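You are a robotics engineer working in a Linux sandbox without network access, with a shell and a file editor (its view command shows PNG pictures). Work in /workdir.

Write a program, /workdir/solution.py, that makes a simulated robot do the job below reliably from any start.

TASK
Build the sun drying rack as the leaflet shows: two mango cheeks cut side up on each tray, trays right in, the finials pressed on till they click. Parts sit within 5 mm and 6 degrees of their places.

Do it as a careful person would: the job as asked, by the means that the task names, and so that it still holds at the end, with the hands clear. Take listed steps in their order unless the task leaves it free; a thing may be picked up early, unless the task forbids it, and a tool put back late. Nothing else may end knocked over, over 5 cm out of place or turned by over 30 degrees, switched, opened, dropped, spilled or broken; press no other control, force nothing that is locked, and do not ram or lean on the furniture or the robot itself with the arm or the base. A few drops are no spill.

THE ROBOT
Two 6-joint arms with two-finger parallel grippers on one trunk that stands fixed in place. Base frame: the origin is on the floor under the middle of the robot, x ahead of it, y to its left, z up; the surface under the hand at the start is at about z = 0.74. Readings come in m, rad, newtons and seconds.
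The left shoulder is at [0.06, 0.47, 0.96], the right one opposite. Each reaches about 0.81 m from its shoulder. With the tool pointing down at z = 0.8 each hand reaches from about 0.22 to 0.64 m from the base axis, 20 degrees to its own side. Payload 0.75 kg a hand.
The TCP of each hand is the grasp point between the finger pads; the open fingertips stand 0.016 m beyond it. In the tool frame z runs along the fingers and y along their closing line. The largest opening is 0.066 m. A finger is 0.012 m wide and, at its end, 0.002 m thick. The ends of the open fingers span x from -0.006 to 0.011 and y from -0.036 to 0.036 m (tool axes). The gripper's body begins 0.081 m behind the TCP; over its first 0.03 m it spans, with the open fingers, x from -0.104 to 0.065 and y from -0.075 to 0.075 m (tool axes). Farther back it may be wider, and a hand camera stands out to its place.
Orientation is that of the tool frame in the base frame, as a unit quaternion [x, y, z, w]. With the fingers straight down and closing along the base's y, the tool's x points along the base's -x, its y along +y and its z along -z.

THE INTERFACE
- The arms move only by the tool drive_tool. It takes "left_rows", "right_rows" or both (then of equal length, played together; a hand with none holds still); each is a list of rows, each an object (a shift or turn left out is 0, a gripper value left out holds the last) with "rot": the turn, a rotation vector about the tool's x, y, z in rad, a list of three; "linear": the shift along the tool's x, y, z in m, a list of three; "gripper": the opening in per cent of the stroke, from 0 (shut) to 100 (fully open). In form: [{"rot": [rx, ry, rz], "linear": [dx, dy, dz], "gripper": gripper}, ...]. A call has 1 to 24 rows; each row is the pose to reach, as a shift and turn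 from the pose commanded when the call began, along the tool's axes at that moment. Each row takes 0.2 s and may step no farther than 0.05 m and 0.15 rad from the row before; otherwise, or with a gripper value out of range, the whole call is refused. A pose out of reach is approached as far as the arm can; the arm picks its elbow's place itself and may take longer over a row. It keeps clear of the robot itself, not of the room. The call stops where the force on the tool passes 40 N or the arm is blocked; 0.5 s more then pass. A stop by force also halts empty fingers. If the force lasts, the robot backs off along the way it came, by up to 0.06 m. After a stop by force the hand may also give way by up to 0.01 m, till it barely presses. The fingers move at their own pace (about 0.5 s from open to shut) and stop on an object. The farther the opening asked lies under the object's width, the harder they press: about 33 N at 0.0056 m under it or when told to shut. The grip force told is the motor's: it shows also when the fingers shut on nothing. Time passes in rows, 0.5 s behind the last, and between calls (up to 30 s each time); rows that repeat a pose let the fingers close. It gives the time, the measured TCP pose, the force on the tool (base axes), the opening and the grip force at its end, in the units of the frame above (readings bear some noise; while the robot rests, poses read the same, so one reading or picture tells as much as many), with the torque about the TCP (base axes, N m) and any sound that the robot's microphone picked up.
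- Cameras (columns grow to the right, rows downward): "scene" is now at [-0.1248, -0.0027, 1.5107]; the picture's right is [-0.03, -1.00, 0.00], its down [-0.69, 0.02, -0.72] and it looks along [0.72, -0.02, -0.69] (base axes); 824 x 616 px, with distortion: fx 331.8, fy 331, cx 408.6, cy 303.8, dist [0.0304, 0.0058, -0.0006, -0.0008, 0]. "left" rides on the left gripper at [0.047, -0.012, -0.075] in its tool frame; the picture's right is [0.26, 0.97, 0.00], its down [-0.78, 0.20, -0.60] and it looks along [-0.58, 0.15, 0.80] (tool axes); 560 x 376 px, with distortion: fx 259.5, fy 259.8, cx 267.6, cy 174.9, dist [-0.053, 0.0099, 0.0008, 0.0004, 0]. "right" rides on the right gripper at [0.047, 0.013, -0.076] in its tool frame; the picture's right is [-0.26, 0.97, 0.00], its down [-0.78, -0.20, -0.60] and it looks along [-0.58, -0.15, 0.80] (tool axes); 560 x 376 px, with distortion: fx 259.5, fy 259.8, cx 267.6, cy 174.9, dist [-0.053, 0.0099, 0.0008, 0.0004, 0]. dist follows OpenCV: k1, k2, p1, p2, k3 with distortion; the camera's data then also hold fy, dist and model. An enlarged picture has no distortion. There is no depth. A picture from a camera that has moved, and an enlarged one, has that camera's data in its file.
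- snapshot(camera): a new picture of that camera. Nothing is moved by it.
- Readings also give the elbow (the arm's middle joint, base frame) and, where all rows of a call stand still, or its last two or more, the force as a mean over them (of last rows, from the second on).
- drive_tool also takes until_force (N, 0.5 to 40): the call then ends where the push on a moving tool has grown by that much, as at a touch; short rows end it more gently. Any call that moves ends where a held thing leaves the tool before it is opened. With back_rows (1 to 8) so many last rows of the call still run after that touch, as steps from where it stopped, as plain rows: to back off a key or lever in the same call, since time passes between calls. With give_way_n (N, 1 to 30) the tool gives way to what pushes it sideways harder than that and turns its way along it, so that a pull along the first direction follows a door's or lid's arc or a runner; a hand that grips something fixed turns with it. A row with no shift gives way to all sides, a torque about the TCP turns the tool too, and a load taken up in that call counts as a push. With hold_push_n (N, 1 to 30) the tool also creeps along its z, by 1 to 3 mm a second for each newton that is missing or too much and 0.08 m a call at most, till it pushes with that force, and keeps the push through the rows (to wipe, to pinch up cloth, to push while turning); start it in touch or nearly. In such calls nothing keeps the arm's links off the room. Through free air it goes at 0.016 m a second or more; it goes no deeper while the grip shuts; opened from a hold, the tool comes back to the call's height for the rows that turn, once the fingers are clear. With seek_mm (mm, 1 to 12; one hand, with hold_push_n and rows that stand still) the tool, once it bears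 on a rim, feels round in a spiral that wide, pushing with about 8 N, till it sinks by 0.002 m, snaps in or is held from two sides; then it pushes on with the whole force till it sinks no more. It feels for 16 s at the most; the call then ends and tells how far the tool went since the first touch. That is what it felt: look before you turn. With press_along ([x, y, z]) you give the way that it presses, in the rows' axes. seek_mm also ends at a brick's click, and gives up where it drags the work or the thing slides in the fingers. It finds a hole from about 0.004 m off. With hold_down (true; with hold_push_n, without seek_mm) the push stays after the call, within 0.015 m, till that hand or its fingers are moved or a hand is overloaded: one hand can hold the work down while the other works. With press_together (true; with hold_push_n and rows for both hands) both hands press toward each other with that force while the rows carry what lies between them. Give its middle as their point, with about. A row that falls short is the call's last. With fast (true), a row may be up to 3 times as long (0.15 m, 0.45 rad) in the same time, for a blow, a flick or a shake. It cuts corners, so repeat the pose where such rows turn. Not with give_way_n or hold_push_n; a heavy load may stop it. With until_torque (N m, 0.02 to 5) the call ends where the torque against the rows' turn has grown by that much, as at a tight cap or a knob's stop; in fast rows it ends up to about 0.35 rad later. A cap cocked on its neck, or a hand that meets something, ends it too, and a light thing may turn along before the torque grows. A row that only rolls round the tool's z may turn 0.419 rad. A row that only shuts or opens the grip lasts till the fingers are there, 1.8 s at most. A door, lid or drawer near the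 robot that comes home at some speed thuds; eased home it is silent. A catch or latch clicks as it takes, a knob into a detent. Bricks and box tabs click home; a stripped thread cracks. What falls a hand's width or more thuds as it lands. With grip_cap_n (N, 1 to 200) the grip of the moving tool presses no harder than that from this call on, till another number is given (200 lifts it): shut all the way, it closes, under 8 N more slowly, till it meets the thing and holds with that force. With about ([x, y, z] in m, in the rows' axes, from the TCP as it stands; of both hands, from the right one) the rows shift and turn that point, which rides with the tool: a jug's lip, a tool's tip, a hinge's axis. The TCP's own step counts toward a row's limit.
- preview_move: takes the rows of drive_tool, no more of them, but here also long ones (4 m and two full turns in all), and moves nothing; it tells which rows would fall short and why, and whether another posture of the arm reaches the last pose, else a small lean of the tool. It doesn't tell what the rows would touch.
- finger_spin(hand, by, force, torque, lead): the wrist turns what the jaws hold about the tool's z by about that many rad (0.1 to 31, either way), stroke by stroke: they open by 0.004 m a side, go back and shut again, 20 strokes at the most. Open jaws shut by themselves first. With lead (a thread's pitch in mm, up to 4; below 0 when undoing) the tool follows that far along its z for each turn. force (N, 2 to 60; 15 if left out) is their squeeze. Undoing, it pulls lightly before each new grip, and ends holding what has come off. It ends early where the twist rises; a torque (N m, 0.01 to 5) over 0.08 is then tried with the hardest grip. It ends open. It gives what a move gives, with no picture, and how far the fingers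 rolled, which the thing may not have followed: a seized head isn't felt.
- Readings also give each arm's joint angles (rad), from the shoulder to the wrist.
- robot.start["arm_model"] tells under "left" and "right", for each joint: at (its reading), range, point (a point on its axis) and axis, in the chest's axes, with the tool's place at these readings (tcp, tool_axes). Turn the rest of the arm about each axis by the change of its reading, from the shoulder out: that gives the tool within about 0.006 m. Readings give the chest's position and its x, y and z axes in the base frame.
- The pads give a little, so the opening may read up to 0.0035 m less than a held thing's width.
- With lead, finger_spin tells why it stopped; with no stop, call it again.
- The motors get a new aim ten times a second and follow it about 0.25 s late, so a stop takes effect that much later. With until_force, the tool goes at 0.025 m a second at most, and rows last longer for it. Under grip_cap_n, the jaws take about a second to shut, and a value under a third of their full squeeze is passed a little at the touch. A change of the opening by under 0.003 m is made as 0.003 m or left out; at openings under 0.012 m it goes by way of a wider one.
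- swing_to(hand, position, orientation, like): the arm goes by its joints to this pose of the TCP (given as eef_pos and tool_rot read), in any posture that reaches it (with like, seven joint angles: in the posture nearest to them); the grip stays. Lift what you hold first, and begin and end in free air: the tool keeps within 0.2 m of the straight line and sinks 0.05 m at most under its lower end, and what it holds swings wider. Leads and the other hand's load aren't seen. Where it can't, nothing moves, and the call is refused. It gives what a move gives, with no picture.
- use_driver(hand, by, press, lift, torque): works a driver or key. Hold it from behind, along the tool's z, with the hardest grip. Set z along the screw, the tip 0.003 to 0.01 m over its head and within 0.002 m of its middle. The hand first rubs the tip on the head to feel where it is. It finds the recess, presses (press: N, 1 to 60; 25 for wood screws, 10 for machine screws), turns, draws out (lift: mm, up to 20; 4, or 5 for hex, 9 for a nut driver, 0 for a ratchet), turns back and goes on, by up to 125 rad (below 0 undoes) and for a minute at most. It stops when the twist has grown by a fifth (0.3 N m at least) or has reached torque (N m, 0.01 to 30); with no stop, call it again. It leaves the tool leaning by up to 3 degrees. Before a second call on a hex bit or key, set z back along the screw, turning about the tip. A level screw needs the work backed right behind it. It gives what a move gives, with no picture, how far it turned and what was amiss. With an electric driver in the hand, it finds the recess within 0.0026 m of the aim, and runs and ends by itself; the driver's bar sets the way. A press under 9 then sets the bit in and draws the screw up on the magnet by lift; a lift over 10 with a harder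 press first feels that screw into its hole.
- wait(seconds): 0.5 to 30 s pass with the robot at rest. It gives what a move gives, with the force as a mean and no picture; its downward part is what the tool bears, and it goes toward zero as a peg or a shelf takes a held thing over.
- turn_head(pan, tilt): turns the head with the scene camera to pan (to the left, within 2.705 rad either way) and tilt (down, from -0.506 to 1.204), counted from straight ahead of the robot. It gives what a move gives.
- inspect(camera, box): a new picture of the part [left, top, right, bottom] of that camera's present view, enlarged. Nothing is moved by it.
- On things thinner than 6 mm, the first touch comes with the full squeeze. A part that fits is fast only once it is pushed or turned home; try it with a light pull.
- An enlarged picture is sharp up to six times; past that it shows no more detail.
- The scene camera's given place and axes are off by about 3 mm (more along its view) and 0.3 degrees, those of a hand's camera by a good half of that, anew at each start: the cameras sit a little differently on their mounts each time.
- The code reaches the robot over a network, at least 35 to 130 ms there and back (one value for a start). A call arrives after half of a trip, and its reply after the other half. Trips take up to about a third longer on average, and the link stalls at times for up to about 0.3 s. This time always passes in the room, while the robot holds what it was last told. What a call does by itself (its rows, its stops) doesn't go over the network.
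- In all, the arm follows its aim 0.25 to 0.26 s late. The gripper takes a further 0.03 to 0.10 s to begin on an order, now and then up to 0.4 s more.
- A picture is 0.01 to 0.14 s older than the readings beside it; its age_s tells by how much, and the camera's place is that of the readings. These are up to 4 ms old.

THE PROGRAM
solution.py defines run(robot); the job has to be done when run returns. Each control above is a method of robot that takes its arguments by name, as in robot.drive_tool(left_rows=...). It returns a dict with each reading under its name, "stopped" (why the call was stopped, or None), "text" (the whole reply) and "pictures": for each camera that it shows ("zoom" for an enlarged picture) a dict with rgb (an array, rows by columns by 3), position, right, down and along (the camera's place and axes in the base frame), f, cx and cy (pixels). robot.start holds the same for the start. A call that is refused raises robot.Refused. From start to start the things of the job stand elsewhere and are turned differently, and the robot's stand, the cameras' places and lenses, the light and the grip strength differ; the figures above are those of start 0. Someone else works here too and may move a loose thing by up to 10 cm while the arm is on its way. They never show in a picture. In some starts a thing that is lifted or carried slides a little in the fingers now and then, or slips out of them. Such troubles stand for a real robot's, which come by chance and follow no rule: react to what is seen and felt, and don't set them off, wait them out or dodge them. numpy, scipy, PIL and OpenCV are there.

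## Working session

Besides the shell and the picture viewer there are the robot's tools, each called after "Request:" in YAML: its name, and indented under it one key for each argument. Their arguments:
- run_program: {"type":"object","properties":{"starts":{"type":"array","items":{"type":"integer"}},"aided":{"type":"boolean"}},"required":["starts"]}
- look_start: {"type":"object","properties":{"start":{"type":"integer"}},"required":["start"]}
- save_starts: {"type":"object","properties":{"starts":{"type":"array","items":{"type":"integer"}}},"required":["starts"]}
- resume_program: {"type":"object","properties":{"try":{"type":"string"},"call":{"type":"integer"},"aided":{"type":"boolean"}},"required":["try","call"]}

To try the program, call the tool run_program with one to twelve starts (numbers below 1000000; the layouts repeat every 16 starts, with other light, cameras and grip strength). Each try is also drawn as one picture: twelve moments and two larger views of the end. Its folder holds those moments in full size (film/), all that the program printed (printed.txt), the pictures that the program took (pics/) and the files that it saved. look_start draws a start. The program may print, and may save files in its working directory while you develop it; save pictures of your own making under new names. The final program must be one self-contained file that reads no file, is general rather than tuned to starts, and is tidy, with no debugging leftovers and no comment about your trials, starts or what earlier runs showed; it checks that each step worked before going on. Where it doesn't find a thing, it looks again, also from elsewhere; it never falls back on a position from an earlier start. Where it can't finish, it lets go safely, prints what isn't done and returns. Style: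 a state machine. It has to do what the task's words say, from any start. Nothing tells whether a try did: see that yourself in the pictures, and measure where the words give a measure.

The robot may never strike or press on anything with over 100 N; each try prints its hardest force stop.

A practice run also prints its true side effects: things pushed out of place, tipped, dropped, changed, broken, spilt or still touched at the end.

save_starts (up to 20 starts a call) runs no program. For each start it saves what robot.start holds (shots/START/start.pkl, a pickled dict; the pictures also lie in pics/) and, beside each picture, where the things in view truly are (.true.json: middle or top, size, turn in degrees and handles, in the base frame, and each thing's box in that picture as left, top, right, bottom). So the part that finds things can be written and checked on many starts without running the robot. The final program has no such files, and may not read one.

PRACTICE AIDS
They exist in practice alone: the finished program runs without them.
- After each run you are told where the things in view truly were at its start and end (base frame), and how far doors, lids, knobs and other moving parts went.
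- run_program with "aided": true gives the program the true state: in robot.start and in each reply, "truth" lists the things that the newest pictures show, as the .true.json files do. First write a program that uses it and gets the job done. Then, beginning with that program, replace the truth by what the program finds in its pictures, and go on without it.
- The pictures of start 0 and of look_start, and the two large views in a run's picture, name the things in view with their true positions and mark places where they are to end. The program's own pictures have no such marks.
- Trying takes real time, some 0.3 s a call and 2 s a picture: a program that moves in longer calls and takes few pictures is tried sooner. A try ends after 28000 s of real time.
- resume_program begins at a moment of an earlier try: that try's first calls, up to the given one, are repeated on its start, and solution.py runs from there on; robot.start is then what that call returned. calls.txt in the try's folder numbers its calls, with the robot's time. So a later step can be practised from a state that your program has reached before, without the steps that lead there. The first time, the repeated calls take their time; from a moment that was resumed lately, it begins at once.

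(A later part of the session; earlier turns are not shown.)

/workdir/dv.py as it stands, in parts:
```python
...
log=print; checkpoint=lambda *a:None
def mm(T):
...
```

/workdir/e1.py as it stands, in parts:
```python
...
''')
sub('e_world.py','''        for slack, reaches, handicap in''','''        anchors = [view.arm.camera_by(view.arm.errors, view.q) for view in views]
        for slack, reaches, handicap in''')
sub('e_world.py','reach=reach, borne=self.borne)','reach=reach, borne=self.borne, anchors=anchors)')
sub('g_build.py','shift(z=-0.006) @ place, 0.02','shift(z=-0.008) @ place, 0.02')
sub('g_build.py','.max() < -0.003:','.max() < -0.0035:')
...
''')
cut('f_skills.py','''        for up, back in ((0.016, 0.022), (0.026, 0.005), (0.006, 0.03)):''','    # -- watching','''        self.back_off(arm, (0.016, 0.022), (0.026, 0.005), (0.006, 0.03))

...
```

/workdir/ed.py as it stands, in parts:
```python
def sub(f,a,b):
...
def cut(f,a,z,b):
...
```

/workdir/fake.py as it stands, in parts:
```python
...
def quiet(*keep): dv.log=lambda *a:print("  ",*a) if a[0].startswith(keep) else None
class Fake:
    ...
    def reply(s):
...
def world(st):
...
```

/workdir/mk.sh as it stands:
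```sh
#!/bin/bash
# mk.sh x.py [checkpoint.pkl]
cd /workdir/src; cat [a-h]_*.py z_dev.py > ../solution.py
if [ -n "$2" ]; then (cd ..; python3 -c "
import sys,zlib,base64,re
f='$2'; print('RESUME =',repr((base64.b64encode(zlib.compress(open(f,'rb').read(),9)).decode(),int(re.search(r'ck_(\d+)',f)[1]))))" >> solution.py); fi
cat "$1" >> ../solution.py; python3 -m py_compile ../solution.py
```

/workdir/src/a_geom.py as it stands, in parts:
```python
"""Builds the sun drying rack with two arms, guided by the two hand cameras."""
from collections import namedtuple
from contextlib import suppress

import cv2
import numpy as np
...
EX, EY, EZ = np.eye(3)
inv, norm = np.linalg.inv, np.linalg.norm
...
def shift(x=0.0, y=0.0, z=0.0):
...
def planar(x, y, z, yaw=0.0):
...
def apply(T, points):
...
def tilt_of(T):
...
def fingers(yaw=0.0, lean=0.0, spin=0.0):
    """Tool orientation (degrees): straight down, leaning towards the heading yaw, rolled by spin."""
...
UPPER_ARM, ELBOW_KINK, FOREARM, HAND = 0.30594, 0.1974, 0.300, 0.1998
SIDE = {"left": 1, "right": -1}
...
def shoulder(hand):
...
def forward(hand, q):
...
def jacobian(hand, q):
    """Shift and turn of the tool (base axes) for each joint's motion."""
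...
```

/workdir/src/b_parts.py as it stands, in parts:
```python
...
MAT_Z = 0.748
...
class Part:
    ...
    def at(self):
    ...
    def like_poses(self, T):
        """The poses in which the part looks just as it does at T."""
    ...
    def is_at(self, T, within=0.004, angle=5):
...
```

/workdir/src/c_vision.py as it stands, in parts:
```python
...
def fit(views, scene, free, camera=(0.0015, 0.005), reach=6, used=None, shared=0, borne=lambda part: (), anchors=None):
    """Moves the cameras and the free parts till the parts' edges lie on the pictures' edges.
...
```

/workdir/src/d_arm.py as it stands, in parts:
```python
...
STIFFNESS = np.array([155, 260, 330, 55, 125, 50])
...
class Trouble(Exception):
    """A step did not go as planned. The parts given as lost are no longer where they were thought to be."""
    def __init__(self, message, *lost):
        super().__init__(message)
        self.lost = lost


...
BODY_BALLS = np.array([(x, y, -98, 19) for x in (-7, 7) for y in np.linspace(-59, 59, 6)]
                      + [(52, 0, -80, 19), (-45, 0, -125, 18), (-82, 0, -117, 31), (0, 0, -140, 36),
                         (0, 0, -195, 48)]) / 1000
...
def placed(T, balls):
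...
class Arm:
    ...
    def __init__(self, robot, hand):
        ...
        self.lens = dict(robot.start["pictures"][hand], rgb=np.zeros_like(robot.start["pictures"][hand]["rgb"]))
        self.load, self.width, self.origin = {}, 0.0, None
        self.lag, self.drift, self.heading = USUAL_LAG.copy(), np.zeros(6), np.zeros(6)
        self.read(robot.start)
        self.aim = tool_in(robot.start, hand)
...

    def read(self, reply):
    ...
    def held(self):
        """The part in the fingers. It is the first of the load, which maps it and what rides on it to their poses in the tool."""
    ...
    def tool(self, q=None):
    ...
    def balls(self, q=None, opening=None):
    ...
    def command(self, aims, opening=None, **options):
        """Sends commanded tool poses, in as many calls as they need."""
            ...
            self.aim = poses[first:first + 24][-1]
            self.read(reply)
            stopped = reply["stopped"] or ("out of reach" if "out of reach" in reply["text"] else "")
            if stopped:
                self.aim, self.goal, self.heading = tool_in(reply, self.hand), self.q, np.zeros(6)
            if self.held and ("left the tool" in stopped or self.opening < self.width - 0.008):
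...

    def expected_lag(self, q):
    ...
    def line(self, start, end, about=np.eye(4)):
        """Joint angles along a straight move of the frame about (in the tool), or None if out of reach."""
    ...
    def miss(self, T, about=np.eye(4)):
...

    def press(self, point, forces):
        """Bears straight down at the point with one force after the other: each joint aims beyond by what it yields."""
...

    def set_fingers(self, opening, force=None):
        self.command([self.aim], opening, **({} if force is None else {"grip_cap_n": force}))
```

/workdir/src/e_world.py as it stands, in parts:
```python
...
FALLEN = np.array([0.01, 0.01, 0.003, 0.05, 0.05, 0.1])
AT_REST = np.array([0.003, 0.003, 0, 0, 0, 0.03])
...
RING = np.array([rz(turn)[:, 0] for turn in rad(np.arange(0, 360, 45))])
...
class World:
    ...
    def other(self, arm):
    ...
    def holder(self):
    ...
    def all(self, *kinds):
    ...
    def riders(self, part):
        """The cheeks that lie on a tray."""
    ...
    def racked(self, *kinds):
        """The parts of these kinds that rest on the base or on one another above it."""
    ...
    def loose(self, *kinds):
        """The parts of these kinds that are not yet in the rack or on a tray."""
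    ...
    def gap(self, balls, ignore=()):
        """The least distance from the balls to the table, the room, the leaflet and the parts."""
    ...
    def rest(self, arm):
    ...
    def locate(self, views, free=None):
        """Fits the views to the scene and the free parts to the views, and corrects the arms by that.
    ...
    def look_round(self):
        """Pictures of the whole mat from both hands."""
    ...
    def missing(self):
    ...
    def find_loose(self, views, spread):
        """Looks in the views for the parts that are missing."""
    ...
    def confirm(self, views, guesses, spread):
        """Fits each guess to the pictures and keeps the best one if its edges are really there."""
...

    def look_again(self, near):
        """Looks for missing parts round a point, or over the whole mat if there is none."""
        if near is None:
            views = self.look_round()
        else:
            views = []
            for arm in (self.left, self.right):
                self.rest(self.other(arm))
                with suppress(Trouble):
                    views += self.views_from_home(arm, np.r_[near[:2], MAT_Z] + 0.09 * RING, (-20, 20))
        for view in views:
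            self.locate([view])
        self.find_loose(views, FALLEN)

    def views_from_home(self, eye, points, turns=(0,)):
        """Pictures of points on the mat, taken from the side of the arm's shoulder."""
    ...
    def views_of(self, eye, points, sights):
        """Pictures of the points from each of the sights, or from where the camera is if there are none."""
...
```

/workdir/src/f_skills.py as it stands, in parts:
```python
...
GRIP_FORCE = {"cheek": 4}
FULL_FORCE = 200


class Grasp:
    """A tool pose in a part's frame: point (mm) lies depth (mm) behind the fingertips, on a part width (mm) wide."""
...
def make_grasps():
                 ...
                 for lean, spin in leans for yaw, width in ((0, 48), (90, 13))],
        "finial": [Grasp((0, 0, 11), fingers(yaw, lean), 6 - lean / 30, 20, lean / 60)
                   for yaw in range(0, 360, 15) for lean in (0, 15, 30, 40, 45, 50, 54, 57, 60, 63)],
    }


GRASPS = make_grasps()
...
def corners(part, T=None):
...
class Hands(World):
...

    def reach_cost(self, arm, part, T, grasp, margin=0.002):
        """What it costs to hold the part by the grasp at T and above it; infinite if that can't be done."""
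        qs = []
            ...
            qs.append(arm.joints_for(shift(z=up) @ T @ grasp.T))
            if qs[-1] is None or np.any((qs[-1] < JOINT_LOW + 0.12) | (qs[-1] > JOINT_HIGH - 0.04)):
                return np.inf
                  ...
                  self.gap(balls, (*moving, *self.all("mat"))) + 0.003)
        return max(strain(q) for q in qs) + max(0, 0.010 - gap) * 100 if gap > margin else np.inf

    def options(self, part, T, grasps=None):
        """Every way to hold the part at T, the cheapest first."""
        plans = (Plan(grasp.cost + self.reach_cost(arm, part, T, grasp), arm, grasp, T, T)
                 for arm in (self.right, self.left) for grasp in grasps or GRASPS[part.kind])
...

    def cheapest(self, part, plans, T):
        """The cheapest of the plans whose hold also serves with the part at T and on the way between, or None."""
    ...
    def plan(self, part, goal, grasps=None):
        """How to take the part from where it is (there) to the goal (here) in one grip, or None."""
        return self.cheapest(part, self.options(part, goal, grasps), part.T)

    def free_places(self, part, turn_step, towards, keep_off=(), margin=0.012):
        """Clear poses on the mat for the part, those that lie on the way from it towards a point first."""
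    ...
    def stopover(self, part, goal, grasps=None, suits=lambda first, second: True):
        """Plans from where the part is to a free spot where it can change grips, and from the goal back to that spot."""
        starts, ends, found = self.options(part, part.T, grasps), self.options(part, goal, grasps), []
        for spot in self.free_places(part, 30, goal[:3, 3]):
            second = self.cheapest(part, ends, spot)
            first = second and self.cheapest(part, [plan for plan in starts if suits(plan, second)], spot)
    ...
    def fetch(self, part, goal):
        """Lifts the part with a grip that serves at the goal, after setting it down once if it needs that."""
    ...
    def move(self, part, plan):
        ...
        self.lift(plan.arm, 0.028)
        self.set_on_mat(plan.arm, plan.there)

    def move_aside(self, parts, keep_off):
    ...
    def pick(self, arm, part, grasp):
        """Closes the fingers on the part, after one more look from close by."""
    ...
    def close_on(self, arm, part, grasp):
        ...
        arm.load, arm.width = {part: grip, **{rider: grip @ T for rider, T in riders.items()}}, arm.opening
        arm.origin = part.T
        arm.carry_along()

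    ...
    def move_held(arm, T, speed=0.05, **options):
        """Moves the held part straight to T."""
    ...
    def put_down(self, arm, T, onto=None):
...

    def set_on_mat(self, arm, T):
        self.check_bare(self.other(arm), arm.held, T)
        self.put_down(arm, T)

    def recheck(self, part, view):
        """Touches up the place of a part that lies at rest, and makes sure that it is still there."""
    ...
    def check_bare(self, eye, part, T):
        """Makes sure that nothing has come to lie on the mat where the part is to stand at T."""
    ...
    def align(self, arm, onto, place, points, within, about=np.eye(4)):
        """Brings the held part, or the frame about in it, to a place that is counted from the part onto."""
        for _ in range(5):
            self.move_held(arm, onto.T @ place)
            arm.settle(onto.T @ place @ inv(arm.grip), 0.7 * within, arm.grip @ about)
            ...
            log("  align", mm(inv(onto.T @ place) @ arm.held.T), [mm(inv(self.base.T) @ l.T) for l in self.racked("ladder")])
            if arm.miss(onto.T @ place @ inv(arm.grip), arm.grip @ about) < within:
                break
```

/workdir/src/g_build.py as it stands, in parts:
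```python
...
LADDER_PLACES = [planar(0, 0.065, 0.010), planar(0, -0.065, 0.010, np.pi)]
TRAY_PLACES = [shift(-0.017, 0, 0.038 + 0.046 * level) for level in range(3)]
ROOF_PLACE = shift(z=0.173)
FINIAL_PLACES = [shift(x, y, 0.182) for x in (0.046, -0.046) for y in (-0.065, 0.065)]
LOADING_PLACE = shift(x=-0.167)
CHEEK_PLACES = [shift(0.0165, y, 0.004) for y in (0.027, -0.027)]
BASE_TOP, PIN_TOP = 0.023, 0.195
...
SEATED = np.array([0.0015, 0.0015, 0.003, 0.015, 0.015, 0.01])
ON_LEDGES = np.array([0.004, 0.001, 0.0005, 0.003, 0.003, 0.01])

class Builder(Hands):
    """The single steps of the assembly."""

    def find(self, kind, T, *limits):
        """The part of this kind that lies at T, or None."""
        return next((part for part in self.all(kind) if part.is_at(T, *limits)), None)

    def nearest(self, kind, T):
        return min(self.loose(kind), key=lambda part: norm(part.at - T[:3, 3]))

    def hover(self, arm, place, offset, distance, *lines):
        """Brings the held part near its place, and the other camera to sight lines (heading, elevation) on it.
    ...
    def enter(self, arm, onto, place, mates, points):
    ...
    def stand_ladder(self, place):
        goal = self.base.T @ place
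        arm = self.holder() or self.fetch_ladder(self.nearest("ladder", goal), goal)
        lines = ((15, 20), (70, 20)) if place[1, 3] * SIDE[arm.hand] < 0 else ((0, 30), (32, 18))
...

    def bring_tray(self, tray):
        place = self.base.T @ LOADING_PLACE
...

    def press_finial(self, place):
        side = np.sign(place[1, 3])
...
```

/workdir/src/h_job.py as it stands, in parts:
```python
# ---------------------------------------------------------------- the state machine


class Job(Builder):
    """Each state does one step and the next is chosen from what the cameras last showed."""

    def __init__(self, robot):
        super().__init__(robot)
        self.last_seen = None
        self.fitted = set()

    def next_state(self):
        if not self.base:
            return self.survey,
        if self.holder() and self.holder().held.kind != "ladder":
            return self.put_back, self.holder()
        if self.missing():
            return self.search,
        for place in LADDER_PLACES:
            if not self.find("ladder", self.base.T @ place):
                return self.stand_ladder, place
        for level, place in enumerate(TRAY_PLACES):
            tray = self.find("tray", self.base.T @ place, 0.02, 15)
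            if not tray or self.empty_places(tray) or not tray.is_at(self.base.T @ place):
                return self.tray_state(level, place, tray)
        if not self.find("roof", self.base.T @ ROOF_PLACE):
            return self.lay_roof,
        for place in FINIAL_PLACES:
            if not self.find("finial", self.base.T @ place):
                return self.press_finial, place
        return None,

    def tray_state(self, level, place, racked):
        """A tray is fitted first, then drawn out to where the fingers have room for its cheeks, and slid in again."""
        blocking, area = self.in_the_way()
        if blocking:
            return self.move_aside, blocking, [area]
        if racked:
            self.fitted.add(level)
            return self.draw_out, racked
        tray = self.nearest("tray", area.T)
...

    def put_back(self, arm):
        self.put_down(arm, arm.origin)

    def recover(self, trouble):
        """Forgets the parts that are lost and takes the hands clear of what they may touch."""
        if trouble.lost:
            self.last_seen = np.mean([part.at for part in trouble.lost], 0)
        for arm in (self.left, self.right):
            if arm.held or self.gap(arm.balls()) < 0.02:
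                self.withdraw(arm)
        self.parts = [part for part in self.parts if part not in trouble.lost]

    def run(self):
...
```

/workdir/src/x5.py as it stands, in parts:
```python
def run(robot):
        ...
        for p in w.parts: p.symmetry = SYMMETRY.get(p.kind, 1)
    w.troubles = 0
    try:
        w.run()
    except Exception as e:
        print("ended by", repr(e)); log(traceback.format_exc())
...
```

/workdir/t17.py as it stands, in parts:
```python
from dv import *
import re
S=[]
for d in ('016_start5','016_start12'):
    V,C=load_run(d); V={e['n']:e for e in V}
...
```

View /workdir/pics/a.png

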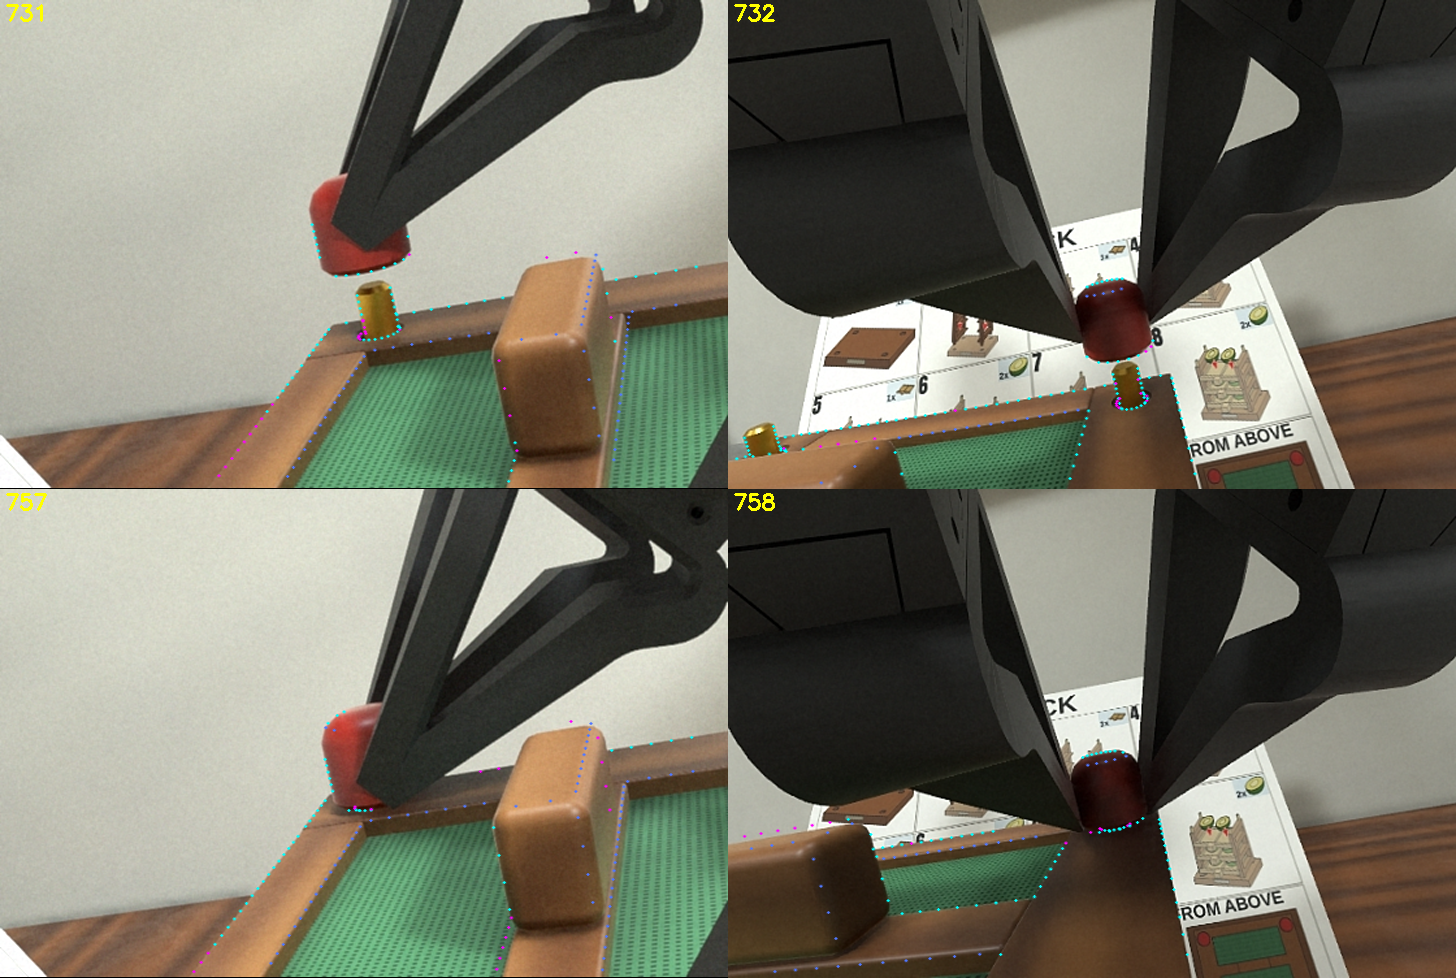

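```bash
cd /workdir && cat fake.py | head -70; cat t12.py; python3 - <<'E'
from dv import *
for name,P in (('rear-left L5',(.666,-.002)),('rear-left L10',(.616,-.002)),('rear-left L0',(.616,.048))):
  for hand in ('left','right'):
    d=np.array(P)-shoulder(hand)[:2]; yaw=np.degrees(np.arctan2(d[1],d[0])); out=[]
    for lean in (50,54,57,60,63,70,78):
        T=planar(*P,.748+.183+.024)@Grasp((0,0,13.5),fingers(yaw,lean),6-lean/30,20).T
        w=norm(T[:3,3]-T[:3,2]*HAND-shoulder(hand)); out.append(f'{lean}:{(.6035-w)*1e3:.0f}')
    print(name,hand,*out)
for lean in (50,54,57,60,63):
    b=placed(Grasp((0,0,13.5),fingers(0,lean),6-lean/30,20).T,BODY_BALLS); print(lean,((b[:,2]-b[:,3]).min()*1e3).round(1))
E
```

```text
from dv import *
import collections,traceback,dv
def quiet(*keep): dv.log=lambda *a:print("  ",*a) if a[0].startswith(keep) else None
class Fake:
    def __init__(s,st):
        s.start=pickle.load(open(f'/workdir/shots/{st%16}/start.pkl','rb')); s.T={h:tool_in(s.start,h) for h in SIDE}; s.o={h:.066 for h in SIDE}; s.width=0; s.n=0; s.rows=0; s.pics=0
    def reply(s):
        r=dict(stopped=None,text='click',t=0)
        for h in SIDE:
            lo=JOINT_LOW.copy(); JOINT_LOW[2]=.2; q=inverse(h,s.T[h]); JOINT_LOW[:]=lo; m=-SIDE[h]
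            r[h+'_joint angles']=[m*q[0],q[1],0,q[2],m*q[3],q[4],m*q[5]]; r[h+'_eef_pos']=s.T[h][:3,3]; r[h+'_tool_rot']=Rotation.from_matrix(s.T[h][:3,:3]).as_quat()
            r[h+'_opening']=s.o[h]; r[h+'_gripper_force']=0; r[h+'_wrist_force']=[0,0,0]
        return r
    def drive_tool(s,**k):
        s.n+=1
        for h in SIDE:
            rows=k.get(h+'_rows')
            if rows:
                s.rows+=len(rows); s.T[h]=s.T[h]@twist(rows[-1]['linear']+rows[-1]['rot'])
                g=rows[0].get('gripper')
                if g is not None: s.o[h]=g*STROKE/100 if g>0 else s.width
        return s.reply()
USUAL_LAG[:]=0
Arm.expected_lag=lambda s,q:0*q
def world(st):
    r=Fake(st); w=Job(r); w.parts=true_scene(st); w.base=w.parts[0]
    for a in(w.left,w.right): a.white=np.zeros(3); w.travel(a,w.rest_pose(a))
    def picture(arm,around=None): r.pics+=1; return None
    w.picture=picture; w.locate=lambda views,free=None:(100,.8); w.check_bare=lambda eye,part,T:bare(w,eye,part,T)
    old=w.close_on
    def close_on(arm,part,grasp): r.width=grasp.width-.001; old(arm,part,grasp)
    w.close_on=close_on
    return w
def gdesc(g):
    z=g.T[:3,2]; return 'az%d lean%d x%s'%(round(np.degrees(np.arctan2(z[1],z[0]))),round(np.degrees(np.arccos(-z[2]))),g.T[:3,0].round(1))
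def bare(w,eye,part,T):
    try: w.views_from_home(eye,corners(part,T))
    except Trouble as e: dv.log('bare',e)
exec(open('fake.py').read())
quiet(*sys.argv[1].split(','))
for st in map(int,sys.argv[2:]):
    w=world(st); t=time.time()
    try: w.run()
    except Trouble as e:
        print(e,[f.name for f in traceback.extract_tb(e.__traceback__)])
    print(st,w.robot.n,w.robot.pics,round(time.time()-t,1))
rear-left L5 left 50:-21 54:-10 57:-1 60:6 63:14 70:28 78:40
rear-left L5 right 50:-19 54:-7 57:1 60:9 63:16 70:30 78:43
rear-left L10 left 50:16 54:28 57:37 60:44 63:52 70:66 78:79
rear-left L10 right 50:19 54:31 57:39 60:47 63:54 70:69 78:81
rear-left L0 left 50:47 54:59 57:67 60:75 63:82 70:97 78:110
rear-left L0 right 50:-13 54:-2 57:7 60:14 63:22 70:36 78:48
50 15.1
54 8.0
57 2.6
60 -2.8
63 -8.2
```

```bash
cd /workdir && cat > e2.py <<'E'
from ed import *
# arm: sounds, press
sub('d_arm.py','''        self.load, self.width, self.origin = {}, 0.0, None
''','''        self.load, self.width, self.origin = {}, 0.0, None
        self.snapped = False
''')
sub('d_arm.py','''            self.read(reply)
            stopped =''','''            self.read(reply)
            for sound in re.findall("snap|click|pop", reply.get("heard") or ""):
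                self.snapped = sound != "pop"
            stopped =''')
sub('a_geom.py','from collections import namedtuple\n','import re\nfrom collections import namedtuple\n')
cut('d_arm.py','    def press(self, point, forces):','    def set_fingers','''    def press(self, point, force):
        """Bears straight down at the point, up to the force and back to none: each joint aims beyond by what it yields."""
        q = self.goal - self.expected_lag(self.goal)
        yields = jacobian(self.hand, self.q).T @ np.r_[-EZ, np.cross(point - self.tool()[:3, 3], -EZ)] / STIFFNESS
        self.command([forward(self.hand, q + share * force * yields) for share in (0.2, 0.4, 0.6, 0.8, 1, 1, 1, 0.6, 0.3, 0)])

''')
# skills
sub('f_skills.py','''Grasp((0, 0, 11), fingers(yaw, lean), 6 - lean / 30, 20, lean / 60)
                   for yaw in range(0, 360, 15) for lean in (0, 15, 30, 40, 45, 50, 54, 57, 60, 63)]''','''Grasp((0, 0, 13.5), fingers(yaw, lean), 6 - lean / 30, 20, lean / 60)
                   for yaw in range(0, 360, 15) for lean in (0, 15, 30, 40, 45, 50, 54, 57, 66, 75)]''')
sub('f_skills.py','''        for _ in range(5):
            self.move_held(arm, onto.T @ place)''','''        miss = 0
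        for _ in range(5):
            self.move_held(arm, onto.T @ place)''')
sub('f_skills.py','''            if arm.miss(onto.T @ place @ inv(arm.grip), arm.grip @ about) < within:
                break''','''            before, miss = miss, arm.miss(onto.T @ place @ inv(arm.grip), arm.grip @ about)
            if miss < within:
                break
            if min(before, miss) > 0.0045:
                raise Trouble(f"something holds up the {arm.held.kind}")''')
sub('f_skills.py','''        for spot in self.free_places(part, 30, goal[:3, 3]):
            second''','''        perches = [roof.T @ shift(0, y, 0.009) for roof in self.racked("roof") for y in (0.065, -0.065) if part.kind == "finial"]
        for spot in self.free_places(part, 30, goal[:3, 3]) + perches:
            second''')
sub('f_skills.py','''        self.set_on_mat(plan.arm, plan.there)
''','''        self.set_down(plan.arm, plan.there)
''')
sub('f_skills.py','''    def set_on_mat(self, arm, T):
        self.check_bare(self.other(arm), arm.held, T)
        self.put_down(arm, T)
''','''    def set_down(self, arm, T):
        if T[2, 3] < MAT_Z + 0.01:
            self.check_bare(self.other(arm), arm.held, T)
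        self.put_down(arm, T)
''')
sub('g_build.py','self.set_on_mat(','self.set_down(')
sub('f_skills.py','''        arm.origin = part.T
''','''        arm.origin, arm.snapped = part.T, False
''')
sub('g_build.py','''ROOF_PLACE = shift(z=0.173)
FINIAL_PLACES = [shift(x, y, 0.182)''','''ROOF_PLACE = shift(z=0.1735)
FINIAL_PLACES = [shift(x, y, 0.183)''')
cut('g_build.py','    def press_finial(self, place):',None,'''    def finial_on(self, place):
        return self.find("finial", self.base.T @ shift(z=0.003) @ place, 0.008, 25)

    def press_finial(self, place):
        """Sets a finial on the pin, or grips the one that sits there loosely, and presses harder and harder till it clicks."""
        side, goal = np.sign(place[1, 3]), self.base.T @ place
        ladder, frame = self.ladder_at(side)
        finial = self.finial_on(place)
        if finial:
            plans = self.options(finial, finial.T)
            if not plans:
                raise Trouble("the finial on the pin is out of reach")
            arm, points = plans[0].arm, corners(finial)
            self.pick(arm, finial, plans[0].grasp)
        else:
            spare = [part for part in self.all("finial") if part not in map(self.finial_on, FINIAL_PLACES)]
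            finial = max(spare, key=lambda part: part.at[2] + 0.1 * side * part.at[1])
            arm = self.fetch(finial, goal)
            points = self.hover(arm, place, shift(z=0.024), 0.20, (75, 20))
            checkpoint(self, "finial")
            self.enter(arm, ladder, frame @ shift(z=PIN_TOP - place[2, 3]) @ place, [0 * EZ], points)
        with suppress(Trouble):
            self.move_held(arm, shift(z=(ladder.T @ frame @ place)[2, 3] - finial.at[2]) @ finial.T, 0.02, free=False)
            for force in PRESS_FORCES:
                if not arm.snapped:
                    arm.press(finial.at, force)
                    log("  pressed", force, arm.snapped, mm(inv(ladder.T @ frame @ place) @ finial.T), arm.reply[arm.hand + "_wrist_force"])
        try:
            self.leave_at(arm, place, points, ON_PIN)
        finally:
            if arm.snapped:
                finial.T = self.base.T @ place
                self.clicked.add(finial)
        if not arm.snapped:
            raise Trouble("the finial did not click")
''')
sub('g_build.py','''ON_LEDGES =''','''ON_PIN = np.array([0.0005, 0.0005, 0.003, 0.01, 0.01, 0])
PRESS_FORCES = (15, 23, 30)
ON_LEDGES =''')
sub('g_build.py','''    """The single steps of the assembly."""
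''','''    """The single steps of the assembly."""

    def __init__(self, robot):
        super().__init__(robot)
        self.clicked = set()
''')
sub('h_job.py','''            if not self.find("finial", self.base.T @ place):''','''            if self.finial_on(place) not in self.clicked:''')
sub('x5.py','''    w.troubles = 0
''','''    w.troubles = 0
    for k, v in vars(Job(tap)).items(): vars(w).setdefault(k, v)
    for a in (w.left, w.right): vars(a).setdefault("snapped", False)
''')
E
python3 e2.py && sed -i "s/r=dict(stopped=None,text='click',t=0)/r=dict(stopped=None,text='',t=0,heard='snap' if getattr(s,'last',0)==10 else '')/; s/s.rows+=len(rows);/s.rows+=len(rows); s.last=len(rows);/" fake.py && cat > t21.py <<'E'
exec(open('fake.py').read())
quiet('TROUBLE')
for st in map(int,sys.argv[1:]):
    w=world(st); t=time.time(); out=[]
    oc,orl=w.close_on,w.release
    def close_on(arm,part,grasp): out.append(f' {part.kind[0]}{arm.hand[0].upper()}{arm.q[2]:.2f}'); oc(arm,part,grasp)
    def release(arm,T,*a): out.append(f'>{arm.q[2]:.2f}'); orl(arm,T,*a)
    w.close_on,w.release=close_on,release
    try: w.run()
    except Trouble as e: print(e)
    print(st,w.robot.n,round(time.time()-t),''.join(out))
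E
nproc; for s in "0 1" "3 5" "10 12" "6 13"; do python3 t21.py $s & done; wait
```

```text
2
10 353 46  lR1.77>1.00 lR0.88 lR1.42>0.98 cR1.55>1.68 tL1.26>0.80 tR1.63>1.10 tR1.10>1.63 cR1.69>1.28 cR1.72>1.06 tR1.63>1.10 tL2.34>0.80 tR1.63>1.06 tR1.06>1.63 cR1.85>1.28 cR2.15>0.99 tR1.63>1.06 tL1.77>0.80 tR1.63>0.99 tR0.99>1.63 cR1.95>1.34 cR2.25>0.99 tR1.63>0.99 rR1.62>0.89 fR1.32>1.11 fL2.12>0.88 fR1.06>1.39 fL2.14>0.90
12 323 51  lR1.78>0.88 lR0.99 lR2.06>0.93 cR1.15>1.53 tL1.70>0.86 tR0.87>1.43 cR1.53>1.01 cR1.72>0.89 tR1.43>0.87 tL2.58>0.74 tR0.93>1.46 cR1.76>1.01 cR1.98>0.81 tR1.46>0.93 tL2.15>0.88 tR0.86>1.46 cR1.91>1.08 cR2.20>0.81 tR1.46>0.86 rR2.04>0.84 fR1.19>0.95 fL2.23>0.91 fL1.91>0.85 fL2.18>0.91
6 319 47  lR1.78>0.88 lR0.84 lR1.10>0.93 fL0.91>1.08 tL1.70>0.86 tR0.87>1.43 cR1.68>1.01 cR1.35>0.81 tR1.43>0.87 tL1.73>0.84 tR0.93>1.46 cR1.76>1.01 cR2.29>0.81 tR1.46>0.93 tL2.15>0.88 tR0.86>1.46 cR1.91>1.08 cR2.38>0.78 tR1.46>0.86 rR1.16>0.84 fR1.04>0.95 fL2.38>0.91 fR1.20>1.22 fL2.04>0.91
13 369 53  lR1.94>1.21 lR1.23 lR1.72>0.93 cR1.87>1.96 fL1.11>1.36 tL1.41>0.92 tR1.70>1.25 tR1.25>1.70 cR1.64>1.48 cR1.94>1.22 tR1.70>1.25 tL2.43>0.92 tR1.70>1.21 tR1.21>1.70 cR2.05>1.48 cR2.32>1.22 tR1.70>1.21 tL0.76>0.78 tR1.70>1.14 tR1.14>1.70 cR2.12>1.53 cR2.44>1.22 tR1.70>1.14 rR1.06>0.88 fR1.13>1.15 fR1.01>1.00 fR1.10>1.29 fL2.05>0.96
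0 346 52  lR1.78>0.88 lR0.99 lR1.52>0.93 cR1.23>1.32 fL1.33>1.45 fL1.16>1.21 tL1.70>0.86 tR0.87>1.43 cR1.32>1.01 cR1.66>0.81 tR1.43>0.87 tL2.58>0.74 tR0.93>1.46 cR1.74>1.08 cR1.97>0.81 tR1.46>0.93 tL2.15>0.88 tR0.86>1.46 cR2.16>1.10 cR1.73>0.81 tR1.46>0.86 rR0.98>0.63 fR0.96>0.95 fL2.19>0.93 fR1.05>1.22 fL2.18>0.91
1 325 50  lR1.80>0.89 lR1.08 lR1.66>0.89 cR1.37>1.46 tL1.72>0.87 tR0.95>1.46 cR1.53>1.24 cR1.94>0.89 tR1.46>0.95 tL2.59>0.71 tR0.90>1.46 cR1.96>1.24 cR2.22>0.89 tR1.46>0.90 tL2.28>1.02 tR0.92>1.50 cR2.11>1.31 cR2.40>0.89 tR1.50>0.92 rR1.25>0.93 fR0.98>0.90 fL2.42>0.98 fR1.03>1.59 fL2.04>0.88
3 357 55  lR1.94>1.21 lR1.23 lR1.38>0.93 cR1.83>1.90 fL0.93>1.21 tL1.41>0.92 tR1.70>1.25 tR1.25>1.70 cR1.90>1.48 cR1.83>1.22 tR1.70>1.25 tL2.43>0.92 tR1.70>1.21 tR1.21>1.70 cR2.32>1.48 cR2.08>1.22 tR1.70>1.21 tL2.25>0.71 tR1.14>1.70 cR2.44>1.54 cR2.13>1.22 tR1.70>1.14 rR1.58>0.88 fR1.29>1.15 fL2.21>0.90 fR0.89>1.29 fR1.05>1.06
5 406 62  lR1.65>0.93 lR0.88 lR1.34>0.91 fL0.85>1.12 tL1.32>0.87 tR1.43>1.50 tR1.55>0.91 tR0.92>1.55 cR1.72>1.03 cR1.51>0.88 tR1.55>0.91 tL2.33>0.84 tR1.11>1.50 tR1.55>0.87 tR0.87>1.55 cR1.63>1.03 cR1.91>0.88 tR1.55>0.87 tL1.76>0.84 tR1.11>1.50 tR1.59>0.92 tR0.92>1.59 cR2.13>1.11 cR1.72>0.88 tR1.59>0.92 rR0.87>1.13 rR1.95>0.81 fR1.20>0.91 fL2.17>0.85 fL0.99>0.76 fR0.90>1.36 fL1.92>0.88
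```

```bash
cd /workdir && cat > e3.py <<'E'
from ed import *
sub('f_skills.py','''    def reach_cost(self, arm, part, T, grasp, margin=0.002):
        """What it costs to hold the part by the grasp at T and above it; infinite if that can't be done."""''','''    def reach_cost(self, arm, part, T, grasp, elbow=0.5):
        """What it costs to hold the part by the grasp at T and above it, with the elbow bent that much; may be infinite."""''')
sub('f_skills.py','''if qs[-1] is None or np.any(''','''if qs[-1] is None or qs[-1][2] < elbow or np.any(''')
sub('f_skills.py','if gap > margin else np.inf','if gap > 0.002 else np.inf')
sub('f_skills.py','''    def options(self, part, T, grasps=None):''','''    def options(self, part, T, grasps=None, elbow=0.5):''')
sub('f_skills.py','self.reach_cost(arm, part, T, grasp), arm, grasp, T, T)','self.reach_cost(arm, part, T, grasp, elbow), arm, grasp, T, T)')
sub('f_skills.py','self.cheapest(part, self.options(part, goal, grasps), part.T)','self.cheapest(part, self.options(part, goal, grasps, ELBOW_AT_GOAL), part.T)')
sub('f_skills.py','self.options(part, goal, grasps), []','self.options(part, goal, grasps, ELBOW_AT_GOAL), []')
sub('f_skills.py','FULL_FORCE = 200\n','FULL_FORCE = 200\n# The least bend of the elbow that leaves reach for corrections.\nELBOW_AT_GOAL = 0.64\n')
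sub('f_skills.py','''        arm.origin, arm.snapped = part.T, False
''','''        arm.origin, arm.grasp, arm.snapped = part.T, grasp, False
''')
sub('d_arm.py','''        self.load, self.width, self.origin = {}, 0.0, None
        self.snapped = False
''','''        self.load, self.width, self.origin, self.grasp = {}, 0.0, None, None
        self.snapped = False
''')
sub('f_skills.py','''    def recheck(self, part, view):''','''    def put_back(self, arm):
        """Sets the held part down where it was taken from, or else on a free place that this grip can reach."""
        part, grasp = arm.held, copy(arm.grasp)
        grasp.T = inv(arm.grip)
        spots = [arm.origin] * (tilt_of(arm.origin) < 0.05 and arm.origin[2, 3] < MAT_Z + 0.003)
        for T in spots + [T for spot in self.free_places(part, 30, arm.origin[:3, 3]) for T in part.like_poses(spot)]:
            if self.reach_cost(arm, part, T, grasp, 0.6) < np.inf and arm.line(arm.tool(), shift(z=0.02) @ T @ grasp.T, arm.grip):
                arm.origin = shift(z=1) @ T
                return self.set_down(arm, T)
        raise Trouble(f"there is no place to set the {part.kind} down")

    def recheck(self, part, view):''')
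sub('a_geom.py','from contextlib import suppress\n','from contextlib import suppress\nfrom copy import copy\n')
# searching for lost parts
sub('e_world.py','''    def look_again(self, near):
        """Looks for missing parts round a point, or over the whole mat if there is none."""
        if near is None:
            views = self.look_round()
        else:
            views = []
            for arm in (self.left, self.right):
                self.rest(self.other(arm))
                with suppress(Trouble):
                    views += self.views_from_home(arm, np.r_[near[:2], MAT_Z] + 0.09 * RING, (-20, 20))
        for view in views:
            self.locate([view])
        self.find_loose(views, FALLEN)
''','''    def look_again(self, lost):
        """Looks for missing parts round where the lost ones were last seen, or over the whole mat if there are none."""
        views = [] if lost else self.look_round()
        for arm in (self.left, self.right) if lost else ():
            near = np.mean([part.at for part in lost], 0)
            self.rest(self.other(arm))
            with suppress(Trouble):
                views += self.views_from_home(arm, np.r_[np.r_[near[:2], MAT_Z] + 0.09 * RING, [near]], (-20, 20))
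        for view in views:
            self.locate([view])
        self.find_loose(views, FALLEN)
        for part in lost:
            if part.kind in self.missing():
                self.confirm(views, [part], FALLEN)
''')
sub('g_build.py','''        return min(self.loose(kind), key=lambda part: norm(part.at - T[:3, 3]))
''','''        """The part that sits badly at T, or else the nearest one of those that are still to be used."""
        spare = self.loose(kind) or [part for part in self.all(kind) if not self.placed_well(part)]
        return self.find(kind, T, 0.03, 30) or min(spare, key=lambda part: norm(part.at - T[:3, 3]))
''') if 0 else None
sub('g_build.py','''self.fetch_ladder(self.nearest("ladder", goal), goal)''','''self.fetch_ladder(self.find("ladder", goal, 0.04, 30) or self.nearest("ladder", goal), goal)''')
sub('g_build.py','''        return min(self.loose(kind), key=lambda part: norm(part.at - T[:3, 3]))
''','''        if not self.loose(kind):
            raise Trouble(f"a {kind} lies where it can't be taken from")
        return min(self.loose(kind), key=lambda part: norm(part.at - T[:3, 3]))
''')
sub('g_build.py','''    def bring_tray(self, tray):''','''    def tray_on(self, place):
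        """The tray that lies on these ledges, however far in, or None."""
        offsets = ((tray, apply(inv(self.base.T @ place), tray.at) + 0.05 * EX) for tray in self.all("tray"))
        return next((tray for tray, offset in offsets if np.all(np.abs(offset) < (0.07, 0.02, 0.018))), None)

    def bring_tray(self, tray):''')
open('/workdir/src/g_build.py','a').write('''
    def check_rack(self):
        """Looks at the rack from both sides and measures anew how it stands and how far in its trays are."""
        points = np.r_[corners(self.base), corners(self.base, shift(z=0.18) @ self.base.T)]
        views = []
        for arm in (self.left, self.right):
            with suppress(Trouble):
                self.rest(self.other(arm))
                views += self.views_of(arm, points, [(-SIDE[arm.hand] * heading, 28, 0.36) for heading in (15, 55)])
        if not views:
            raise Trouble("the rack can't be looked at")
        self.locate(views, {self.base: AT_REST})
        parts = self.racked("ladder", "tray", "roof", "finial")
        shares = fit(views, self.parts, {tray: ON_LEDGES for tray in self.racked("tray")}, (0.0003, 0.001), borne=self.borne)
        log("  rack", self.robot.n, mm(inv(self.all("mat")[0].T) @ self.base.T), [(p.kind, shares[p][0], round(float(shares[p][1]), 2), mm(inv(self.base.T) @ p.T)) for p in parts])
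        gone = [part for part in parts if shares[part][0] > 25 and shares[part][1] < 0.3]
        if gone:
            raise Trouble(f"a {gone[0].kind} is no longer in the rack", *gone, *(r for part in gone for r in self.riders(part)))
''')
open('/workdir/src/h_job.py','w').write('''

# ---------------------------------------------------------------- the state machine

MOST_STEPS, MOST_TROUBLES_IN_A_ROW = 130, 7


class Job(Builder):
    """Each state is a method that does and checks one step; the next one follows from what the cameras last showed."""

    def __init__(self, robot):
        super().__init__(robot)
        self.trouble, self.lost = None, []
        self.fitted = set()
        self.rack_in_doubt, self.rack_checked = False, False

    def next_state(self):
        """The method to run and its arguments, or None when the rack is finished."""
        if self.trouble:
            return self.recover,
        if not self.base:
            return self.survey,
        if self.rack_in_doubt:
            return self.check_rack,
        if self.holder() and self.holder().held.kind != "ladder":
            return self.put_back, self.holder()
        if self.missing():
            return self.search,
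        for place in LADDER_PLACES:
            if not self.find("ladder", self.base.T @ place):
                return self.stand_ladder, place
        for level, place in enumerate(TRAY_PLACES):
            if not self.tray_done(place):
                return self.tray_state(level, place)
        if not self.find("roof", self.base.T @ ROOF_PLACE):
            return self.lay_roof,
        for place in FINIAL_PLACES:
            if self.finial_on(place) not in self.clicked:
                return self.press_finial, place
        return None if self.rack_checked else (self.check_rack,)

    def tray_state(self, level, place):
        """A tray is fitted first, then drawn out to where the fingers have room for its cheeks, and slid in again."""
        blocking, area = self.in_the_way()
        if blocking:
            return self.move_aside, blocking, [area]
        if self.tray_on(place):
            self.fitted.add(level)
            return self.draw_out, self.tray_on(place)
        tray = self.nearest("tray", area.T)
        if level not in self.fitted or not self.empty_places(tray):
            return self.slide_in, tray, place
        if not tray.is_at(area.T, 0.012, 8):
            return self.bring_tray, tray
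        astray = [cheek for cheek in self.riders(tray) if not any(cheek.is_at(T) for T in tray.T @ CHEEK_PLACES)]
        empty = self.empty_places(tray)
        if len(astray) > 1 or astray and not empty:
            return self.move_aside, astray, [area]
        cheek = astray[0] if astray else self.nearest("cheek", tray.T @ empty[0])
        return self.lay_cheek, tray, min(empty, key=lambda place: norm(apply(tray.T, place[:3, 3]) - cheek.at)), cheek

    def empty_places(self, tray):
        return [place for place in CHEEK_PLACES if not self.find("cheek", tray.T @ place)]

    def tray_done(self, place):
        tray = self.find("tray", self.base.T @ place)
        return tray and not self.empty_places(tray)

    def search(self):
        lost, self.lost = self.lost, []
        self.look_again(lost)
        if self.missing():
            raise Trouble(f"a {self.missing()[0]} was not found")

    def recover(self):
        """Takes the hands clear of what they may touch, and forgets the parts that are lost."""
        for arm in (self.left, self.right):
            if self.base and np.all(np.abs(apply(inv(self.base.T), arm.tool()[:3, 3])) < (0.13, 0.12, 0.25)):
                self.rack_in_doubt = True
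            if arm.held or self.gap(arm.balls()) < 0.02:
                with suppress(Trouble):
                    self.withdraw(arm)
        self.lost += self.trouble.lost
        self.parts = [part for part in self.parts if part not in self.lost]

    def undone(self):
        if not self.base:
            return ["the whole rack"]
        steps = [("a ladder", self.find("ladder", self.base.T @ place)) for place in LADDER_PLACES]
        steps += [(f"tray {level + 1} with its cheeks", self.tray_done(place)) for level, place in enumerate(TRAY_PLACES)]
        steps += [("the roof", self.find("roof", self.base.T @ ROOF_PLACE))]
        steps += [("a finial", self.finial_on(place) in self.clicked) for place in FINIAL_PLACES]
        return [name for name, done in steps if not done]

    def finish(self):
        """Lets go of whatever is still held, takes the hands away and says what is not done."""
        for arm in 2 * (self.left, self.right):
            with suppress(Trouble):
                if arm.held:
                    self.put_back(arm)
                self.rest(arm)
        print("Not done: " + ", ".join(self.undone()) if self.undone() else "The rack is built.")

    def run(self):
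        troubles = 0
        for _ in range(MOST_STEPS):
            action = None
            try:
                action, *arguments = self.next_state() or (None,)
                if not action or troubles > MOST_TROUBLES_IN_A_ROW and action != self.recover:
                    break
                checkpoint(self, action.__name__)
                action(*arguments)
                self.trouble = None
                troubles *= action in (self.recover, self.search, self.check_rack, self.put_back)
            except Trouble as trouble:
                log("TROUBLE", self.robot.n, trouble); print("trouble", self.robot.n, getattr(action, "__name__", ""), str(trouble)[:90])
                self.trouble, troubles = trouble, troubles + 1
            self.rack_checked = action == self.check_rack
            self.rack_in_doubt &= not self.rack_checked
        self.finish()
''')
sub('d_arm.py','''        super().__init__(message)
        self.lost = lost
''','''        super().__init__(message)
        self.lost = lost
''')
sub('x5.py','''vars(a).setdefault("snapped", False)''','''vars(a).setdefault("snapped", False); vars(a).setdefault("grasp", GRASPS["finial"][0])''')
E
python3 e3.py && sed -i 's/    w.picture=picture;/    w.check_rack=w.__class__.check_rack=lambda *a:None; del w.check_rack; w.picture=picture;/' fake.py && (python3 t21.py 0 & python3 t21.py 5; wait) && ./mk.sh x5.py runs/020_start5/ck_0715_press_finial.pkl
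```

```text
The rack is built.
0 359 24  lR1.78>0.88 lR0.99 lR1.52>0.93 cR1.23>1.32 fL1.33>1.45 fL1.16>1.21 tL1.70>0.86 tR0.87>1.43 cR1.32>1.01 cR1.66>0.81 tR1.43>0.87 tL2.58>0.74 tR0.93>1.46 cR1.74>1.08 cR1.97>0.81 tR1.46>0.93 tL2.15>0.88 tR0.86>1.46 cR2.16>1.10 cR1.73>0.81 tR1.46>0.86 rR1.09>1.31 rR2.08>0.84 fR0.96>0.95 fL2.19>0.93 fR1.05>1.22 fL2.18>0.91
The rack is built.
5 409 37  lR1.65>0.93 lR0.88 lR1.34>0.91 fL0.85>1.12 tL1.32>0.87 tR1.43>1.50 tR1.55>0.91 tR0.92>1.55 cR1.72>1.03 cR1.51>0.88 tR1.55>0.91 tL2.33>0.84 tR1.11>1.50 tR1.55>0.87 tR0.87>1.55 cR1.63>1.03 cR1.91>0.88 tR1.55>0.87 tL1.76>0.84 tR1.11>1.50 tR1.59>0.92 tR0.92>1.59 cR2.13>1.11 cR1.72>0.88 tR1.59>0.92 rR0.87>1.68 rR2.21>0.89 fR1.20>0.91 fL2.17>0.85 fL0.99>0.76 fR0.90>1.36 fL1.92>0.88
```

Request:
resume_program:
  try: "runs/020_start5"
  call: 715

```text
start 5: the program crashed; ended at 940 s after 0 calls; force stops 0; side effects: none; picture: runs/021_start5/film.png
truly, at the start (base frame, m): ladder side middle [0.625, -0.207, 0.842], turned -90.0 degrees; ladder side middle [0.625, -0.272, 0.842], turned -90.0 degrees; cane tray middle [0.623, 0.118, 0.757], turned -90.0 degrees; mango cheek middle [0.391, -0.181, 0.759], turned 55.0 degrees; mango cheek middle [0.497, -0.232, 0.759], turned -5.0 degrees; cane tray middle [0.623, 0.283, 0.757], turned -90.0 degrees; mango cheek middle [0.422, -0.337, 0.759], turned 5.0 degrees; mango cheek middle [0.497, -0.337, 0.759], turned 0.0 degrees; cane tray middle [0.461, 0.283, 0.757], turned -90.0 degrees; mango cheek middle [0.411, -0.435, 0.759], turned -25.0 degrees; mango cheek middle [0.497, -0.442, 0.759], turned 5.0 degrees; net roof middle [0.662, -0.411, 0.763], turned -157.0 degrees; red finial middle [0.411, 0.166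, 0.758], turned -117.0 degrees; red finial middle [0.485, 0.158, 0.758], turned -90.0 degrees; red finial middle [0.447, -0.009, 0.758], turned -87.0 degrees; red finial middle [0.514, 0.065, 0.758], turned -87.0 degrees
truly, at the end (base frame, m): ladder side middle [0.621, -0.007, 0.85], turned -90.0 degrees; ladder side middle [0.621, -0.127, 0.85], turned 90.0 degrees; cane tray middle [0.604, -0.066, 0.795], turned -90.0 degrees; cane tray middle [0.604, -0.066, 0.887], turned -90.0 degrees; cane tray middle [0.604, -0.067, 0.841], turned -90.0 degrees; net roof middle [0.622, -0.067, 0.937], turned -90.0 degrees; red finial middle [0.411, 0.166, 0.758], turned -117.0 degrees; red finial middle [0.485, 0.158, 0.758], turned -90.0 degrees; red finial middle [0.447, 0.036, 0.758], turned -93.0 degrees; red finial middle [0.514, 0.065, 0.758], turned -87.0 degrees; rack plinth middle [0.62, -0.067, 0.76], turned -90.0 degrees; rack work board middle [0.54, -0.067, 0.752], turned -90.0 degrees; sun drying rack leaflet middle [0.845, -0.035, 0.873], turned -86.0 degrees
Traceback (most recent call last):
  File "solution.py", line 1941, in run
    for k, v in vars(Job(tap)).items(): vars(w).setdefault(k, v)
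                     ~~~^^^^^
  File "solution.py", line 1773, in __init__
    super().__init__(robot)
    ~~~~~~~~~~~~~~~~^^^^^^^
  File "solution.py", line 1546, in __init__
    super().__init__(robot)
    ~~~~~~~~~~~~~~~~^^^^^^^
  File "solution.py", line 822, in __init__
    self.left, self.right = Arm(robot, "left"), Arm(robot, "right")
                            ~~~^^^^^^^^^^^^^^^
  File "solution.py", line 609, in __init__
    self.lens = dict(robot.start["pictures"][hand], rgb=np.zeros_like(robot.start["pictures"][hand]["rgb"]))
                     ~~~~~~~~~~~~~~~~~~~~~~~^^^^^^
KeyError: 'left'
```

```bash
cd /workdir && cat > src/x5.py <<'E'
def run(robot):
    w = restore(robot, *RESUME) if RESUME else Job(Tap(robot)); tap = w.robot
    for k, v in dict(trouble=None, lost=[], clicked=set(), rack_in_doubt=False, rack_checked=False).items(): vars(w).setdefault(k, v)
    for a in (w.left, w.right): vars(a).setdefault("snapped", False); vars(a).setdefault("grasp", GRASPS["finial"][0])
    try:
        w.run()
    except Exception as e:
        print("ended by", repr(e)); log(traceback.format_exc())
    dump(tap)
E
./mk.sh x5.py runs/020_start5/ck_0715_press_finial.pkl
```

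```text
(no output)
```

Request:
resume_program:
  try: "runs/020_start5"
  call: 715

```text
start 5: the program ran to its end; ended at 1304 s after 239 calls; force stops 0; side effects: none; picture: runs/022_start5/film.png
truly, at the start (base frame, m): ladder side middle [0.625, -0.207, 0.842], turned -90.0 degrees; ladder side middle [0.625, -0.272, 0.842], turned -90.0 degrees; cane tray middle [0.623, 0.118, 0.757], turned -90.0 degrees; mango cheek middle [0.391, -0.181, 0.759], turned 55.0 degrees; mango cheek middle [0.497, -0.232, 0.759], turned -5.0 degrees; cane tray middle [0.623, 0.283, 0.757], turned -90.0 degrees; mango cheek middle [0.422, -0.337, 0.759], turned 5.0 degrees; mango cheek middle [0.497, -0.337, 0.759], turned 0.0 degrees; cane tray middle [0.461, 0.283, 0.757], turned -90.0 degrees; mango cheek middle [0.411, -0.435, 0.759], turned -25.0 degrees; mango cheek middle [0.497, -0.442, 0.759], turned 5.0 degrees; net roof middle [0.662, -0.411, 0.763], turned -157.0 degrees; red finial middle [0.411, 0.166, 0.758], turned -117.0 degrees; red finial middle [0.485, 0.158, 0.758], turned -90.0 degrees; red finial middle [0.447, -0.009, 0.758], turned -87.0 degrees; red finial middle [0.514, 0.065, 0.758], turned -87.0 degrees
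truly, at the end (base frame, m): ladder side middle [0.621, -0.007, 0.85], turned -90.0 degrees; ladder side middle [0.62, -0.127, 0.85], turned 90.0 degrees; cane tray middle [0.603, -0.066, 0.795], turned -90.0 degrees; mango cheek middle [0.619, -0.093, 0.801], turned 89.0 degrees; cane tray middle [0.603, -0.066, 0.887], turned -91.0 degrees; mango cheek middle [0.62, -0.094, 0.847], turned 89.0 degrees; cane tray middle [0.603, -0.067, 0.841], turned -90.0 degrees; mango cheek middle [0.619, -0.037, 0.893], turned -91.0 degrees; mango cheek middle [0.62, -0.092, 0.893], turned 90.0 degrees; net roof middle [0.62, -0.067, 0.937], turned -91.0 degrees; red finial middle [0.667, -0.002, 0.942], turned -148.0 degrees; red finial middle [0.575, -0.002, 0.942], turned -99.0 degrees; red finial middle [0.666, -0.132, 0.942], turned -101.0 degrees; red finial middle [0.574, -0.132, 0.942], turned -88.0 degrees; rack work board middle [0.54, -0.067, 0.752], turned -90.0 degrees
trouble 802 press_finial the finial did not click
trouble 827 press_finial the finial did not click
trouble 910 press_finial the finial did not click
trouble 921 check_rack a finial is no longer in the rack
The rack is built.
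```

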